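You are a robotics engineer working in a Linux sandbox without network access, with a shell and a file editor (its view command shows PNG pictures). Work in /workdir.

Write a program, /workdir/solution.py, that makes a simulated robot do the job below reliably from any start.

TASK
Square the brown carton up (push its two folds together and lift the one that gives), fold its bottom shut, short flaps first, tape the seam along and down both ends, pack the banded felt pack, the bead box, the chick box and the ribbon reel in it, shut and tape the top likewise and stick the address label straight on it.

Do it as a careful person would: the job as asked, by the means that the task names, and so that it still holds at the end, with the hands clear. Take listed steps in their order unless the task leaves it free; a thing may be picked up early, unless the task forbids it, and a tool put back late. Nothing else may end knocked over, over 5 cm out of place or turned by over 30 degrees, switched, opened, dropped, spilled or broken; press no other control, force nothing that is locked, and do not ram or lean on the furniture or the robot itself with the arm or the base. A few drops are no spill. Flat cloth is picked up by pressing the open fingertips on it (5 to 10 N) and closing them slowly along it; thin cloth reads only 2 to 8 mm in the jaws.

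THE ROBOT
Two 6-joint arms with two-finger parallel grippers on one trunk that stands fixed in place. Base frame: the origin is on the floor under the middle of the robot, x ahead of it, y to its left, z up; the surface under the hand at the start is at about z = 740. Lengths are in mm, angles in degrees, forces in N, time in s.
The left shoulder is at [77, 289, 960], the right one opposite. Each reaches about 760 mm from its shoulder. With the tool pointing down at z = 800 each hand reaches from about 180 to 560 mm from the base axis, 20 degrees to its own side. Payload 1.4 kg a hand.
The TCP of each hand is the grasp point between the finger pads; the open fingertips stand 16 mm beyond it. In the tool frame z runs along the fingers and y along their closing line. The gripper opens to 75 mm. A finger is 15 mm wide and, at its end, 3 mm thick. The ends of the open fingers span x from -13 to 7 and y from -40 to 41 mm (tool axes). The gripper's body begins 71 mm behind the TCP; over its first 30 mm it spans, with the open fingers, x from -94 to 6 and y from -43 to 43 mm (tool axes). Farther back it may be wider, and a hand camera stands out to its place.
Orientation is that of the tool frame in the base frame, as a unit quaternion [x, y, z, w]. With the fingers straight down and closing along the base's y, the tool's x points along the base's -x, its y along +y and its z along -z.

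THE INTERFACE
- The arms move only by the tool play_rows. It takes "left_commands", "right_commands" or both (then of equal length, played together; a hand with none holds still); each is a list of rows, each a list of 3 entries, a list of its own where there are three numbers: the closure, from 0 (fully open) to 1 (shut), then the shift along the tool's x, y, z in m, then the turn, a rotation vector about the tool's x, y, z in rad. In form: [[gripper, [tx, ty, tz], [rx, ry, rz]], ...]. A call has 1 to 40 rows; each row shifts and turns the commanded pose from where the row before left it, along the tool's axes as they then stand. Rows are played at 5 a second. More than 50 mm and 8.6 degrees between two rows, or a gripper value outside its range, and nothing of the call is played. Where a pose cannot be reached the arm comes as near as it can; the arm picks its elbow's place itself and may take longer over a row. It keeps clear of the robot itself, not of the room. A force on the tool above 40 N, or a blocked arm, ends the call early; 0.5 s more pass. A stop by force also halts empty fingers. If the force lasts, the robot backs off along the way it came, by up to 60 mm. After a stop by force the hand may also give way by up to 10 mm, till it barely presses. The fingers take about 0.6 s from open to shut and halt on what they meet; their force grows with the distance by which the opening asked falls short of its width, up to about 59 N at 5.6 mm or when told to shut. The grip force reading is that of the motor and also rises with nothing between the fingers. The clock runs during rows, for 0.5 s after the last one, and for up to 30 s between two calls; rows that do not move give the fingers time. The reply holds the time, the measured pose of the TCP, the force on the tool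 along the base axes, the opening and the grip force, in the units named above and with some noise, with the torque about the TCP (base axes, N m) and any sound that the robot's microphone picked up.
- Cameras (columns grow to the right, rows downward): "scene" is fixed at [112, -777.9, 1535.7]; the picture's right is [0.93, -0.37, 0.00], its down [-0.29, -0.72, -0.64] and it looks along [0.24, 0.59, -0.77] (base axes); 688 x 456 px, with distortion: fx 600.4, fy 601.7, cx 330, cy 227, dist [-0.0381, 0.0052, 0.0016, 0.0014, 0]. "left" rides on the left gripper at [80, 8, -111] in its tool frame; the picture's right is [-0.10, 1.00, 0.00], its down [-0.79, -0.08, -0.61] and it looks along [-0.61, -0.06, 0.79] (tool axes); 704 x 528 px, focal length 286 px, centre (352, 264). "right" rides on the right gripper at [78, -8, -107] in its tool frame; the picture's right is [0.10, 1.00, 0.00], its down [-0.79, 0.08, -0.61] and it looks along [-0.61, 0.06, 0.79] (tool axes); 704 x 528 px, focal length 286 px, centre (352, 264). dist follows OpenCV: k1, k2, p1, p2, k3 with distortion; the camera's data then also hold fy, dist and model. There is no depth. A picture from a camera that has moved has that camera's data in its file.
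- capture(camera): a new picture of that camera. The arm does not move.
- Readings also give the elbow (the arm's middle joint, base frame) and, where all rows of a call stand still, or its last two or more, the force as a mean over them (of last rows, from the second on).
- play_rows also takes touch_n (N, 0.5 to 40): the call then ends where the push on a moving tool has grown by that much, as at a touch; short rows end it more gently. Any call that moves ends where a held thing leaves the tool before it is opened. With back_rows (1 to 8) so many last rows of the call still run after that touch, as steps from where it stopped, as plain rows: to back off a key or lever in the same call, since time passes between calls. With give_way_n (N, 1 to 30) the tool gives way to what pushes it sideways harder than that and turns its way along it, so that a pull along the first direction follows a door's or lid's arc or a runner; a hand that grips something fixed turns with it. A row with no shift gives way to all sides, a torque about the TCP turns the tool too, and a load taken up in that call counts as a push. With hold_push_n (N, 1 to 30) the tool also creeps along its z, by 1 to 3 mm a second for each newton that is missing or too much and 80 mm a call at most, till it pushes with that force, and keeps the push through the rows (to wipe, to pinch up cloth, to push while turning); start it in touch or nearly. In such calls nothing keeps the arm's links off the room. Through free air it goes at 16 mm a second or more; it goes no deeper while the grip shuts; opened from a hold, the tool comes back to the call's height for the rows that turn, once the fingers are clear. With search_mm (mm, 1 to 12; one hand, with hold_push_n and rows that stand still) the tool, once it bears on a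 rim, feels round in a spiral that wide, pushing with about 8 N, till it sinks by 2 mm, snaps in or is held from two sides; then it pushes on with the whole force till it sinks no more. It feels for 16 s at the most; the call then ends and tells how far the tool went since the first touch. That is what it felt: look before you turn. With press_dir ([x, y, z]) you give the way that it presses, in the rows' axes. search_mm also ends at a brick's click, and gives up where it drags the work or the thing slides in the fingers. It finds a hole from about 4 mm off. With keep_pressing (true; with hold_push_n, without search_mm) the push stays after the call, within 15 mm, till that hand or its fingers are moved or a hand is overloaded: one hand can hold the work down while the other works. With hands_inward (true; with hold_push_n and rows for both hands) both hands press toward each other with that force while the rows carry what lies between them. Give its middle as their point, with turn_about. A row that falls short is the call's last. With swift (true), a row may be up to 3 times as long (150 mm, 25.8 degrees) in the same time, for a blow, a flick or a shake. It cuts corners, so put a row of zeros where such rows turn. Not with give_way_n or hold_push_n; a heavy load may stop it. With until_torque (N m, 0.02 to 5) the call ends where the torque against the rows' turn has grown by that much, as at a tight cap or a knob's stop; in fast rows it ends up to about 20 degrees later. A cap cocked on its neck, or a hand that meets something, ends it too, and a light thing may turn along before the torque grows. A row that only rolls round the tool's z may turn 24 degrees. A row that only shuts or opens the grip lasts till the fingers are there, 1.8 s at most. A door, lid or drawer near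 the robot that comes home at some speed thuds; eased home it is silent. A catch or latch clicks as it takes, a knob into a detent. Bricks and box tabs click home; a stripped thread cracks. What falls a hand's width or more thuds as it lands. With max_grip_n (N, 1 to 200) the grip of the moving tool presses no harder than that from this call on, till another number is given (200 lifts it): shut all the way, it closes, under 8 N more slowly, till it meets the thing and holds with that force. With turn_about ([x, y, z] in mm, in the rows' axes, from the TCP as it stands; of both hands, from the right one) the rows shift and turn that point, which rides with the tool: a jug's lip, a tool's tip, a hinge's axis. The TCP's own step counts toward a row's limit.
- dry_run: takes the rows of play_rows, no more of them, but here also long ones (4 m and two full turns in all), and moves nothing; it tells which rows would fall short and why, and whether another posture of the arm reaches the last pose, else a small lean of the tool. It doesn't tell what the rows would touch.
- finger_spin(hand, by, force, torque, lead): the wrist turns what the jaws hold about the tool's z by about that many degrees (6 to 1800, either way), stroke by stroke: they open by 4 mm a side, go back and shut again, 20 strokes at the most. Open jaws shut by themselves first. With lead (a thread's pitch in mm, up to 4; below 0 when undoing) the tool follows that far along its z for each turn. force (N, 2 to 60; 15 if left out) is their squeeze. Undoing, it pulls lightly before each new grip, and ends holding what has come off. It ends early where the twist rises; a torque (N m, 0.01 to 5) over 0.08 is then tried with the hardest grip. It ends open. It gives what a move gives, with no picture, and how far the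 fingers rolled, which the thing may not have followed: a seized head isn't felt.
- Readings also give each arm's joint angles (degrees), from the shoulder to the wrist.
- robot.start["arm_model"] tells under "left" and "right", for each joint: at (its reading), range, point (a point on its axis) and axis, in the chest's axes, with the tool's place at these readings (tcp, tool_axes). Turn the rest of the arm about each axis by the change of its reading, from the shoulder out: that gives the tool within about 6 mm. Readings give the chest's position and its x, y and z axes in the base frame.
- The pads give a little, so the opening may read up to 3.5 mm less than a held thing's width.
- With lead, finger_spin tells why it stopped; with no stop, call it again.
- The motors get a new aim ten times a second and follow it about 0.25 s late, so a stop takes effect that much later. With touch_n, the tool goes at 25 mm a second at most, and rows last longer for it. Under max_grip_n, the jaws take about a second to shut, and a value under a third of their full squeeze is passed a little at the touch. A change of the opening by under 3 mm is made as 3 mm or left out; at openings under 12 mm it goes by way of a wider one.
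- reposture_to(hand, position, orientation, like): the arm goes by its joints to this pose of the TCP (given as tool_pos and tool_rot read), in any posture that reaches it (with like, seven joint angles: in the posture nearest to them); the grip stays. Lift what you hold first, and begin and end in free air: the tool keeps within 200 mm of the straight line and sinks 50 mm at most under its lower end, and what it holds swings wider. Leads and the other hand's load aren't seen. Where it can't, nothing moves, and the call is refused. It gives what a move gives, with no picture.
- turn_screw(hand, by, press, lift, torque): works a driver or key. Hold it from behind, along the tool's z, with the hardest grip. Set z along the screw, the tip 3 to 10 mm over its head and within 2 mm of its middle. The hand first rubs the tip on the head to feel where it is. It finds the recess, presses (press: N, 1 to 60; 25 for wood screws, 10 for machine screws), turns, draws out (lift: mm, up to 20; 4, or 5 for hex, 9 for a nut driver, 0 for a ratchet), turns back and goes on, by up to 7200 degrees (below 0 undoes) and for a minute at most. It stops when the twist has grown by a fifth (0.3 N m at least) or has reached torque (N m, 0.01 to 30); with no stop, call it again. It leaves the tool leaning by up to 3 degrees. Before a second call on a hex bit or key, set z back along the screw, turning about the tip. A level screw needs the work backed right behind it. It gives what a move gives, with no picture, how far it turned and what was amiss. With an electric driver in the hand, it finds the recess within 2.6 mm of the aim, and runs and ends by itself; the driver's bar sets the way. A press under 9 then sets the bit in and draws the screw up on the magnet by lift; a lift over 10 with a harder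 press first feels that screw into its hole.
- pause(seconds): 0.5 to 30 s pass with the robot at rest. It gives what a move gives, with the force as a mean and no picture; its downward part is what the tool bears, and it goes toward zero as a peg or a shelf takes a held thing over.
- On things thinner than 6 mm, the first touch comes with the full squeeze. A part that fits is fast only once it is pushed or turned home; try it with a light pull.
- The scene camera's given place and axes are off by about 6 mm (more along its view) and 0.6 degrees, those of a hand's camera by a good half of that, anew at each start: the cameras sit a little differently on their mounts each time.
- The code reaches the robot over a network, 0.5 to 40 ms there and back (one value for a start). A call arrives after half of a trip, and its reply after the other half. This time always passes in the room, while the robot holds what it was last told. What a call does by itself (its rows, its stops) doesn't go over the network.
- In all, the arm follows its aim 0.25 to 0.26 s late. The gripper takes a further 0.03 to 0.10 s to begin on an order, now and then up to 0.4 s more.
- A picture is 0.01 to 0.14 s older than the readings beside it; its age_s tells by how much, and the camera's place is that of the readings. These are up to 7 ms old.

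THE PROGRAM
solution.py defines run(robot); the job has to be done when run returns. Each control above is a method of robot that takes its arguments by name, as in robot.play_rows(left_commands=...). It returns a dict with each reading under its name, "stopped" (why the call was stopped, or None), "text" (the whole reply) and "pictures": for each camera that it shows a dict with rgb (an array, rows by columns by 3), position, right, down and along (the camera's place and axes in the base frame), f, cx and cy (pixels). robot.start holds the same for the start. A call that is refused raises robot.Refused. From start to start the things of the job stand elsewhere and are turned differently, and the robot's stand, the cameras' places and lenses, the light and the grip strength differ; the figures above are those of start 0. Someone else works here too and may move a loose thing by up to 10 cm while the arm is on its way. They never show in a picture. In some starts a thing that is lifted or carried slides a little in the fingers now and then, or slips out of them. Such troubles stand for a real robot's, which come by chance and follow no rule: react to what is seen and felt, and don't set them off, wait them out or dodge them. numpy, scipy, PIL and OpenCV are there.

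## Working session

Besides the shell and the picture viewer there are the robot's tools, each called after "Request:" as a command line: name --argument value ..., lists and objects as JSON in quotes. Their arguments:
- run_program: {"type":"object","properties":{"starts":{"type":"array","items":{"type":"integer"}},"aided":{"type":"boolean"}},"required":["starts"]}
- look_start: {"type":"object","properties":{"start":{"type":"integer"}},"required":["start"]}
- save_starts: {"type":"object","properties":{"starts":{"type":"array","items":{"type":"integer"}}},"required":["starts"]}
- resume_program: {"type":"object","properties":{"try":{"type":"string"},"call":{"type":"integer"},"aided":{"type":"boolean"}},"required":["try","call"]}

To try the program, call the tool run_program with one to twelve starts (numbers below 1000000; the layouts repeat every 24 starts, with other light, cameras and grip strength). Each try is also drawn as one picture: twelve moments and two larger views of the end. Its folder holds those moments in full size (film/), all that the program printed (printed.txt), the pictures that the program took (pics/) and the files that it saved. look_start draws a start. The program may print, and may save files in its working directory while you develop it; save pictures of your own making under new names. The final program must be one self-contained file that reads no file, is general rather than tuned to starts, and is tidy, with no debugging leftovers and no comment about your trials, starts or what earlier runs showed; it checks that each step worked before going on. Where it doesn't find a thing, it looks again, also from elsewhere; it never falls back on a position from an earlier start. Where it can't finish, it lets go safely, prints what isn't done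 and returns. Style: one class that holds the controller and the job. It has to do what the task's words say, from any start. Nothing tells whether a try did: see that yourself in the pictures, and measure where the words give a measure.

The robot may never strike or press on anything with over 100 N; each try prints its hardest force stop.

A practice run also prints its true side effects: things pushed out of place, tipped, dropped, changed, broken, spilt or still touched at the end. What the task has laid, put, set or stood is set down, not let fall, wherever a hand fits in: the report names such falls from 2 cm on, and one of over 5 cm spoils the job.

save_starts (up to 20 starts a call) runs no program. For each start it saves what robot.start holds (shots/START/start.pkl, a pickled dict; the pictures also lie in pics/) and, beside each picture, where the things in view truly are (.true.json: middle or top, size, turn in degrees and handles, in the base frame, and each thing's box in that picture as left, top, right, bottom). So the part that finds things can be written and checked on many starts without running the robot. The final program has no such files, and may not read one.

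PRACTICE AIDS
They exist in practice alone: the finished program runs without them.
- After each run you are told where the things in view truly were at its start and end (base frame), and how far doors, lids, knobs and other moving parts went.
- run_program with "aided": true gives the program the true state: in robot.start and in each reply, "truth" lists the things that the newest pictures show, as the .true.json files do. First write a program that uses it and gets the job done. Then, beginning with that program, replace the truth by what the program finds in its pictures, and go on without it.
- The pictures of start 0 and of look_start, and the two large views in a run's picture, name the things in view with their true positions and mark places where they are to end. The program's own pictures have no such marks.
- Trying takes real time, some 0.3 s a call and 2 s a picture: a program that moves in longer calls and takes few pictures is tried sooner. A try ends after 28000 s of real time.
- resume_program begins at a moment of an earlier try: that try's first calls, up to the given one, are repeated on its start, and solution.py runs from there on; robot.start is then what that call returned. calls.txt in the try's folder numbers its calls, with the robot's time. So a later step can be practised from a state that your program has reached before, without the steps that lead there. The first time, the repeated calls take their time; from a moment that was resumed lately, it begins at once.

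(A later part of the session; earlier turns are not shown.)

```bash
cd /workdir; ls; wc -l src/*.py
```

```text
__pycache__
c0.txt
c1.txt
cal1.py
cal2.py
cal3.py
cal4.py
core.py
dev.py
drift.py
drv_all.py
ed.py
exp.py
fake.py
fk.sh
fr.py
geo.py
kin.py
last.sh
lay.py
lg.sh
lib.py
maps.py
ortho.py
per.py
pics
rs.sh
runs
s_tape.py
sh.py
shots
slips.py
solution.py
src
st
start0
sv.py
tile.py
v
vw.py
x.py
x2.py
x3.py
x4.py
   199 src/10_geometry.py
   128 src/20_carton.py
    37 src/25_gun.py
    32 src/27_goods.py
   222 src/28_sight.py
   372 src/30_control.py
   259 src/35_look.py
   107 src/38_room.py
    63 src/40_square.py
   138 src/50_turn.py
    65 src/60_fold.py
   259 src/70_tape.py
   123 src/80_pack.py
    93 src/85_label.py
   103 src/90_job.py
  2200 total
```

```bash
cd /workdir; cat rs.sh; ./rs.sh 105 | cut -c1-220 | head -150
```

```text
#!/bin/bash
# rs.sh RUN : short report
for d in /workdir/runs/$1_start*; do echo "--- ${d##*_}: $(grep '== step' $d/log.txt | tail -1 | cut -c1-50)"
grep -E 'survey|Trouble|FAIL|!!|label true|askew|False' $d/log.txt | grep -vE "heard': '[a-z, ]*'}" | sed -E 's/; the commanded.*//; s/Trouble while trying to //; s/(survey).*/\1&/; s/survey(survey.*)/\1/' | awk '/survey/{gsub(/ \[[^]]*\]/,"")}1' | cut -c1-190 | uniq -c | sed 's/^ *1 //' | head -${2:-14}; done
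--- start15:  49  83.5 == step 1 turn the tape gun to the hand 
 38  56.2 survey flat 0.98; gun 0.98; feeder 0.74; ribbon 0.93; felt 0.98; bead 0.78; chick 0.83;
move the chick box out of the way: there is no room for the chick box.
      5 square the carton up: 5 attempts to move the chick box out of the way have failed.
FAIL Trouble('5 attempts to square the carton up have failed') [('achieve', 2154)]
--- start17: 553 1058.6 == step 21 take the hands away cpu 0
 38  57.2 survey flat 0.99; gun 0.96; feeder 0.81; ribbon 0.95; felt 0.98; bead 0.81; chick 0.75;
552 1055.5 label true [-4 -30 50] yaw -90 [840.0, 841.0] True
--- start18: 368 723.6 == step 10 pack the felt pack cpu 4
 38  57.6 survey flat 0.97; gun 0.96; feeder 0.71; ribbon 0.85; felt 0.99; bead 0.89; chick 0.95;
move the felt pack out of the way: the fingers missed the felt pack.
tape the bottom: the tape broke on the seam.
  !! 378 stopped in row 5 (left hand): the held thing left the tool
pack the bead box: the bead box has slipped out of the fingers.
389 761.8 inside bead box False
pack the bead box: the hands find no way to the bead box.
397 774.7 inside bead box False
pack the bead box: the hands find no way to the bead box.
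405 787.6 inside bead box False
pack the bead box: the hands find no way to the bead box.
413 800.5 inside bead box False
pack the bead box: the hands find no way to the bead box.
FAIL Trouble('5 attempts to pack the bead box have failed') [('achieve', 2154)]
--- start19: 154 317.8 == step 6 fold the bottom's long flaps c
 38  56.5 survey flat 0.98; gun 0.97; feeder 0.90; ribbon 0.87; felt 0.89; bead 0.74; chick 0.61;
      5 tape the bottom: the tape gun has slid in the fingers.
FAIL Trouble('5 attempts to tape the bottom have failed') [('achieve', 2154)]
--- start20: 148 310.0 == step 5 crease the bottom's short flap
 38  56.8 survey flat 0.96; gun 0.98; feeder 0.85; ribbon 0.92; felt 0.98; bead 0.83; chick 0.83;
FAIL Trouble("5 attempts to fold the bottom's long flaps have failed") [('achieve', 2154)]
--- start21: 820 1587.4 == step 21 take the hands away cpu 0
 38  56.9 survey flat 0.98; gun 0.99; feeder 0.72; ribbon 0.91; felt 0.99; bead 0.79; chick 0.90;
      3 tape the bottom: the tape gun ran off the seam.
  !! 569 stopped in row 1 (right hand): the held thing left the tool
      2 tape the top: the tape gun ran off the seam.
819 1584.3 label true [3 -25 50] yaw -89 [840.0, 841.0] True
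--- start22: 450 868.4 == step 17 fold the top's long flaps cpu
 38  55.5 survey flat 0.96; gun 0.98; feeder 0.89; ribbon 0.98; felt 0.98; bead 0.91; chick 0.87;
pack the ribbon reel: the hands find no way to the ribbon reel.
354 684.7 inside ribbon reel False
tape the top: the tape broke on the seam.
tape the top: the tape gun ran off the seam.
FAIL Trouble("the carton can't be found as it should be") [('achieve', 2152), ('recover', 2136), ('locate', 156), ('locate', 1213)]
--- start23: 618 1198.7 == step 21 take the hands away cpu 0
 38  57.4 survey flat 0.97; gun 0.97; feeder 0.80; ribbon 0.95; felt 0.98; bead 0.87; chick 0.82;
  !! 230 stopped in row 34 (right hand): the held thing left the tool
tape the bottom: the gun has slipped out of the fingers.
617 1195.7 label true [-3 -19 50] yaw -88 [840.0, 841.0] True
```

```bash
cd /workdir; cat src/90_job.py src/70_tape.py
```

```text
    # ------------------------------------------------------------------ the job

    def look_round(self):
        """Find all things; what stands behind them is kept clear of as a whole."""
        self.blocks.update(things=(vec(500, 0, TABLE + 40), np.eye(3), vec(450, 900, 45)),
                           back=(vec(800, -250, 885), np.eye(3), vec(190, 330, 145)))
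        missing = [name for name, score in self.survey(self.tour(5 * self.attempt)).items() if score < FAIR_MATCH]
        if missing:
            self.forget(*TURNS, "carton")
            self.places = {}
            raise Trouble(f"the {missing[0]} can't be found")
        self.forget("things")
        self.gun_home = self.places["gun"]
        self.blocks["back"] = vec(self.places["feeder"][0] + 300, -100, 885), np.eye(3), vec(200, 500, 145)

    def put_down(self, hand):
        """Set down what a hand holds."""
        name, _ = self.held[hand]
        if name == "gun":
            self.lay_gun()
        elif name in GOODS:
            self.set_down(hand, self.free_places(name, [], self.places[name]))

    def recover(self):
        """After trouble: let go of the carton, draw the hands back, put down what they hold and look at the carton."""
        for hand in SIDE:
            if self.held[hand] and self.held[hand][0] == "flap":
                self.let_go(hand, 40)
            self.draw_back(hand)
        for hand in SIDE:
            if self.held[hand]:
                with suppress(Trouble):
                    self.put_down(hand)
        while self.lost:
            with suppress(Trouble):
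                self.locate(self.lost.pop())
        if self.places:
            self.locate("carton" if self.box else "flat carton")

    def achieve(self, what, step, reached=None):
        """Do a step till it has reached its end; without a test for that, till it goes through."""
        last = None
        for attempt in range(ATTEMPTS):
            if reached and reached():
                return
            self.attempt, self.cramped = attempt, isinstance(last, NoWay)
            try:
                step()
                if not reached:
                    return
            except Trouble as trouble:
                print(f"Trouble while trying to {what}: {trouble}.")
                last = trouble
                self.recover()
        if not (reached and reached()):
            raise Trouble(f"{ATTEMPTS} attempts to {what} have failed")

    def stands(self):
        return abs(self.box[1][2, 2]) > 0.7

    def steps(self):
        """The job: for each step its words, its action and, unless it checks itself, a test for its end."""

        def shut(end):
            return [(f"fold the {end}'s short flaps", self.fold_short, lambda: min(self.bends[1:3]) > 22),
                    (f"crease the {end}'s short flaps", self.crease_short, None),
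                    (f"fold the {end}'s long flaps", self.fold_long, lambda: min(self.bends[3:5]) > 30),
                    (f"tape the {end}", self.seal, None)]

        return [("find the things", self.look_round, None),
                ("turn the tape gun to the hand", self.ready_gun, self.gun_is_handy),
                ("square the carton up", self.square, lambda: self.box is not None),
                ("stand it bottom up", lambda: self.stand_up(
                    standing(self.work + LAG, WORK_AZIMUTH, HALF_HEIGHT + FLAP + 3), (FLAP, FLAP), OUTSIDE), self.stands),
                *shut("bottom"),
                ("lay the carton down", self.lay_down, lambda: not self.stands()),
                ("stand it top up", lambda: self.stand_up(
                    standing(PACKING[:2], PACKING[2] - 90, HALF_HEIGHT + 5), (FLAP, 2), CROSSWISE), self.stands),
                *[(f"pack the {name}", lambda name=name: self.pack(name), None) for name in STOWAGE],
                ("choose a place for the packed carton", lambda: self.choose_work(TOP_WORK), None),
                *shut("top"),
                ("put the tape gun back", lambda: self.slide_gun(self.gun_home), lambda: self.gun_lies_at(self.gun_home)),
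                ("stick the label on", self.label, None),
                ("take the hands away", lambda: self.park(*SIDE), None)]

    def work_through(self):
        """Do the job; where it can't be finished, let go safely and tell what is left."""
        steps = self.steps()
        try:
            while steps:
                self.achieve(*steps[0])
                steps.pop(0)
            print("The carton is packed, taped and labelled.")
        except (Trouble, self.robot.Refused) as trouble:
            print(f"Giving up: {trouble}. Not done: {'; '.join(step[0] for step in steps)}.")
            for last_step in (self.recover, lambda: self.park(*SIDE)):
                with suppress(Trouble, self.robot.Refused):
                    last_step()


def run(robot):
    Packer(robot).work_through()

    # ------------------------------------------------------------------ the tape gun

    def gun_grip(self, place, heights):
        """Joint angles of the right arm for the taping grip on the lying gun, at these heights above it."""
        (origin, axes), (point, tool) = lying_gun(place), TAPING_GRIP
        return self.solve("right", origin + apply(axes, point) + times(heights, Z), axes @ tool)

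    def grasp_gun(self, planner):
        """Take hold of the handle at the second knot of a way, and tell the way."""
        way = self.approach("gun", lambda: {"right": planner(self.places["gun"])})["right"]
        self.settle("right", way["q"][1])
        if not 17 < self.jaws("right", 0) < 29:
            self.release_gun(way["q"][:1])
            raise Trouble("the fingers missed the tape gun's handle")
        return way

    def release_gun(self, way_out):
        self.let_go("right", 48)
        self.play({"right": way_out + self.sag["right"]}, mm=20)

    def plan_slide(self, start, goal):
        """A way on which the hand takes the lying gun by its handle and slides it, about its roll, to a place."""
        along, pitch, roll, side = combinations((-180, -210, -235, -265), range(-40, 41, 10), (-24, -12, 0, 12, 24), (1, -1))
        tool = turn(X, roll) @ frame(times(sin(pitch), X) - times(cos(pitch), Z), times(side, X))
        dislike = np.abs(along + 235) / 60 + np.abs(pitch) / 30 + np.abs(roll) / 3
        centre, axes, half = self.blocks["back"]
        others = self.surroundings("gun", "table", "back") + [(centre + 70 * X, axes, half)]
        knots, crowding = [], 0
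        for share, height, lifted in [(0, 70, 0), (0, 0, 0), *[(share, 6, 1) for share in np.linspace(0, 1, 6)], (1, 0, 0), (1, 70, 0)]:
            origin, axes = gun = lying_gun(between(start, goal, share, ROLL))
            crowding += np.maximum(GUN_BALLS[:, 3] + 10 - block_gaps(origin + GUN_BALLS[:, :3] @ axes.T, others), 0).max()
            knots.append(dict(place=origin + apply(axes, times(along, X) + 32 * Y) + times(height - 2 + lifted * np.abs(roll), Z),
                              axes=axes @ tool, dislike=dislike, blocks=others + [self.blocks["table"], *gun_blocks(gun).values()][:-1]))
        way = self.plan("right", knots, 0 * Z, 48, PARKED, rigid=True, touching=True)
        return way and {**way, "cost": way["cost"] + 2 * crowding, "goal": goal}

    def slide_gun(self, goal):
        """Slide the gun to a place, or as far toward it as the wrist can follow."""

        def planner(start):
            swing, ways = (goal[2] - start[2] + 180) % 360 - 180, []
            for swing in (swing, swing - 360 * np.sign(swing))[:1 + (abs(swing) > 90)]:
                for share in (1, 0.6, 0.3):
                    way = self.plan_slide(start, between(start, vec(*goal[:2], start[2] + swing), share, ROLL))
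                    ways += [(way["cost"] + (1 - share) * (200 + abs(swing)) + abs(swing) / 4, way)] if way else []
            return min(ways, key=lambda entry: entry[0])[1] if ways else None

        way = self.grasp_gun(planner)
        self.follow({"right": way}, range(2, 9), mm=12, deg=4)
        self.note("gun", way["goal"])
        self.release_gun(way["q"][9:])
        if not self.glance("gun", ["right"]):
            self.locate("gun")

    def gun_lies_at(self, goal, mm=20, deg=9):
        first, last = (gun[0] + gun[1] @ ROLL for gun in map(lying_gun, (self.places["gun"], goal)))
        return np.linalg.norm(last - first) < mm and cos(goal[2] - self.places["gun"][2]) > cos(deg)

    def plan_take(self, place):
        """A way to the taping grip, which has the camera toward the gun's nose, and up with the gun."""
        q = self.gun_grip(place, [70, 0, 40, 90])
        room = min(margin(q).min(), self.clearance("right", q, self.surroundings("gun", "table")).min())
        return dict(q=q, opening=48, room=room) if room > 3 else None

    def handy_place(self):
        """A place near the one at which the gun was found, and from which the hand can take it for taping."""
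        start = self.gun_home

        def moved(step):
            return start + step - np.pad(((turn(Z, start[2] + step[2]) - turn(Z, start[2])) @ ROLL)[:2], (0, 1))

        def room(step):
            aside = 0.1 if self.ashore(patch(moved(step), -150, -50, 110)) > 10 else -0.3
            return min((self.plan_take(moved(step)) or {"room": -20})["room"], 18) - np.abs(step) @ vec(0.04, -aside, 0.02)

        return moved(max(np.column_stack(combinations((0, -40, -80), (0, -20), range(-20, 91, 5))), key=room))

    def gun_is_handy(self):
        way = self.plan_take(self.places["gun"])
        return bool(way) and self.gun_lies_at(self.handy_place(), *((40, 20) if way["room"] > 9 else ()))

    def ready_gun(self):
        self.slide_gun(self.handy_place())

    def take_gun(self):
        self.achieve("turn the tape gun to the hand", self.ready_gun, self.gun_is_handy)
        way = self.grasp_gun(self.plan_take)
        gun = lying_gun(self.places["gun"])
        position, tool = self.pose("right")
        point, axes = TAPING_GRIP
        held = tool.T @ gun[1]
        held = frame(held[:, 2] - Y * held[1, 2], held[:, 0] - Y * held[1, 0])
        self.gun_in_hand = -held @ (gun[1].T @ (position - gun[0]) * vec(1, 0, 1) + point * Y), held
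        self.hold("right", "gun", load=np.column_stack([self.gun_in_hand[0] + GUN_BALLS[:, :3] @ held.T, GUN_BALLS[:, 3]]))
        self.gun_sight = self.view("right").mask("gun")
        self.play({"right": way["q"][2:] + self.sag["right"]}, mm=12)
        self.check_gun()

    def check_gun(self):
        """The hand's camera has to show the gun as it did when the jaws had shut on it."""
        sight = self.view("right").mask("gun")
        if (sight & self.gun_sight).sum() < 0.8 * (sight | self.gun_sight).sum():
            raise Trouble("the tape gun has slid in the fingers")

    def gun_aim(self, origin, axes, force=0 * Z, weight=GUN_WEIGHT):
        """The aim at which the held gun's roller stands at a place and pushes with a force."""
        point, held = self.gun_in_hand
        q = self.solve("right", origin, axes @ held.T, point)
        return self.loaded("right", q, force, point) + self.loaded("right", q, weight * Z, point + held @ GUN_MASS) - q

    def lay_gun(self):
        self.places["gun"] = self.handy_place()
        origin, axes = lying_gun(self.places["gun"])
        self.travel({"right": self.gun_aim(origin + 60 * Z, axes)})
        self.play({"right": [self.gun_aim(origin + 8 * Z, axes), self.gun_aim(origin, axes, weight=0)]}, mm=8)
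        self.release_gun(self.gun_grip(self.places["gun"], [30, 70]))

    # ------------------------------------------------------------------ taping

    def roll(self, lane, along, height, tilt, into=None, push=0.0, feel=True, mm=6.0):
        """One step of the roller in the plane of the seam: it pushes into a face and keeps its place otherwise.

        The lane holds the carton's pose, the force found so far, how far off its faces were felt and the tape's
        sounds. Tells by how much the roller missed its place.
        """
        centre, axes = lane["box"]
        point = self.gun_in_hand[0]
        place, force = vec(along, 0, height) + lane["shift"], lane["force"]
        if into is not None:
            place, force = place + GUN_GIVE * into * push, force + into * (push - force @ into)
        if not self.play({"right": [self.gun_aim(centre + axes @ place, axes @ rolling(tilt), axes @ force)]}, mm=mm):
            raise Trouble("the tape gun was stopped")
        lane["heard"] += re.findall("rip|snap", str(self.reading["heard"]))
        miss = place - axes.T @ (self.pose("right", point=point)[0] - centre)
        if np.linalg.norm(miss / vec(50, 25, 60)) > 1:
            raise Trouble("the tape gun ran off the seam")
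        motion = self.jacobian("right", self.angles("right"), point) @ axes
        lane["force"] = force + np.clip(0.8 * np.linalg.solve(1000 * motion.T @ (motion / STIFFNESS[:, None]), miss), -2, 2)
        if into is not None and feel:
            lane["shift"] = np.clip(lane["shift"] - into * (miss @ into), -12, 12)
        return miss

    def roller_angles(self, lane, along, height, tilt):
        centre, axes = lane["box"]
        return self.gun_aim(centre + axes @ vec(along, 0, height), axes @ rolling(tilt), weight=0)

    def new_lane(self):
        centre, axes = self.box
        return dict(box=(centre, axes * vec(-1, -1, 1)), force=0 * Z, shift=0 * Z, heard=[])

    def hold_flaps(self):
        """The left hand's open fingertips shut both long flaps and hold the carton down."""

        def planner():
            blocks = self.surroundings("carton") + [whole_carton(self.box, (FLAP, 0))]
            knots = [hold_knot(self.box, *step, blocks) for step in ((75, 0), (45, 0), (25, 6), (10, 11), (0, 16))]
            beside = self.roller_angles(self.new_lane(), -98, ON_TOP, -5)
            return {"left": self.plan("left", knots, TIP, 60, beside, rigid=True, touching=True)}

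        self.track(self.approach("carton", planner), range(1, 5), gain=0.5, most=20)
        self.expect(self.box, SHUT, self.bends[5:])

    def plan_hold(self, lane):
        """A way on which the left hand's shut fingertips hold the carton down on its tape, out of the gun's way."""
        centre, axes = self.box
        blocks = self.surroundings("carton") + [whole_carton(self.box, (FLAP, 0))]
        beside = [self.roller_angles(lane, *step) for step in ((90, ON_TOP, -52), (ON_WALL, -3, -52), (ON_WALL, -3, -25))]
        tools, ways = ATTITUDES[ATTITUDES[:, 2, 2] < -cos(45)], []
        for along, across in ((0, 10), (25, 10), (0, 35), (25, 35), (-20, 35), (0, 55)):
            spot = centre + axes @ vec(along, across, HALF_HEIGHT + CARD / 2)
            knots = [press_knot(spot + height * Z, Z, force, blocks, tools) for height, force in ((40, 0), (3, 0), (0, 15))]
            ways.append(self.plan("left", knots, TIP, 0, dict(q=beside, opening=22), rigid=True, touching=True))
        return min(filter(None, ways), key=lambda way: way["cost"], default=None)

    def lane_room(self, lane):
        """How far the right arm stays from the ends of its joints and from the robot's beam while it tapes."""
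        q = np.array([self.roller_angles(lane, *step) for step in (
            (-152, -2, -3), (-ON_WALL, ON_TOP, -3), (5, ON_TOP, -32), (90, ON_TOP, -52), (ON_WALL, ON_TOP, -52), (ON_WALL, -3, -52),
            (ON_WALL, -3, -25), (ON_WALL + 40, 40, -40))])
        return min(margin(q).min(), self.clearance("right", q, [self.blocks["beam"]]).min() + 5)

    def tape_up(self, lane):
        """Stick the tape on the right end wall, roll up it and set the roller on the seam."""
        centre, axes = lane["box"]
        self.travel({"right": self.gun_aim(centre + axes @ vec(-152, 0, -2), axes @ rolling(-3))})
        for along in (-145, -134):
            self.roll(lane, along, -3, -3)
        self.check_gun()
        for push in (3, 4.5, 6, 7, 8):
            if push <= 6 or not lane["heard"]:
                self.roll(lane, -ON_WALL, -3, -3, X, push)
        for height, push in ((12, 5.5), (30, 5), (43, 4.5), (48, 2)):
            self.roll(lane, -ON_WALL, height, -3, X, push, feel=height < 40)
        if lane["heard"][-1:] != ["rip"]:
            raise Trouble("the tape didn't take on the end wall")
        lane["heard"] = ["rip"]
        self.roll(lane, -ON_WALL - 1, 58, -3, X, 1, feel=False)
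        for along, height in ((-118, ON_TOP + 1), (-107, ON_TOP + 1), (-103, ON_TOP)):
            self.roll(lane, along, height, -3)
        for along, push in ((-101, 1), (-97, 4), (-89, 7), (-78, 9)):
            self.roll(lane, along, ON_TOP, -3, -Z, push)

    def tape_down(self, lane):
        """Roll over the left edge and down the end wall; tells whether the tape came all this way in one piece."""
        for along, push in ((98, 7), (104, 4), (117, 1)):
            lane["force"][0] *= 0.5 + push / 14
            if self.roll(lane, along, ON_TOP, -52, -Z, push, feel=False)[2] > 6:
                break
        lane["force"][2] = 0
        self.roll(lane, ON_WALL + 2, 50, -52, -X, 0, feel=False)
        for height, push in ((44, 2), (41, 5), (27, 5.5), (14, 5.5)):
            self.roll(lane, ON_WALL, height, -52, -X, push, feel=height < 44)
        whole = "snap" not in lane["heard"]
        self.roll(lane, ON_WALL, -1, -52, -X, 5.5)
        return whole

    def cut_tape(self, lane):
        """Tip the blade into the tape till it snaps, and back off."""
        for push in (3.5, 1):
            for height, tilt in ((-1, -44), (-2, -37), (-3, -31), (-3, -25), (0, -18), (2, -12)):
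                if lane["heard"][-1] == "rip":
                    self.roll(lane, ON_WALL, height, tilt, -X, push, feel=False)
            self.roll(lane, ON_WALL + 5, 0, -40, -X, 0, feel=False)
            if lane["heard"][-1] == "snap":
                return self.roll(lane, ON_WALL + 40, 40, -40, mm=12)
        raise Trouble("the tape wasn't cut")

    def tape(self):
        """With the gun in hand, tape up the right end wall, along the seam and down the left end wall, and cut."""
        lane = self.new_lane()
        holding = {"left": self.plan_hold(lane)}
        if not holding["left"] or self.lane_room(lane) < 2:
            raise NoWay("the hands find no way along the seam")
        self.hold_flaps()
        self.tape_up(lane)
        self.lift_off("left", 60 * Z - 50 * self.box[1][:, 0])
        self.park("left")
        for along, tilt in ((-55, -12), (-25, -22), (5, -32), (35, -42), (65, -50), (90, -52)):
            self.roll(lane, along, ON_TOP, tilt, -Z, 8, mm=8)
        self.arrive(holding)
        self.follow(holding, [1, 2])
        whole = self.tape_down(lane)
        self.cut_tape(lane)
        self.lift_off("left", 50 * Z)
        self.park("left")
        if not whole:
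            raise Trouble("the tape broke on the seam")

    def seal(self):
        """Tape the seam, lay the gun down and see whether the tape covers the seam all along."""
        self.bring(self.work, WORK_AZIMUTH)
        self.achieve("take the tape gun", self.take_gun)
        self.tape()
        self.lay_gun()
        colours = self.on_top(self.locate("carton"))
        taped = (np.abs(colours - np.nanmedian(colours)) > 0.08).any(0)
        if min(self.bends[3:5]) < 72 or taped[:, 33:42].mean() < 0.85:
            raise Trouble("the tape doesn't hold the seam")
```

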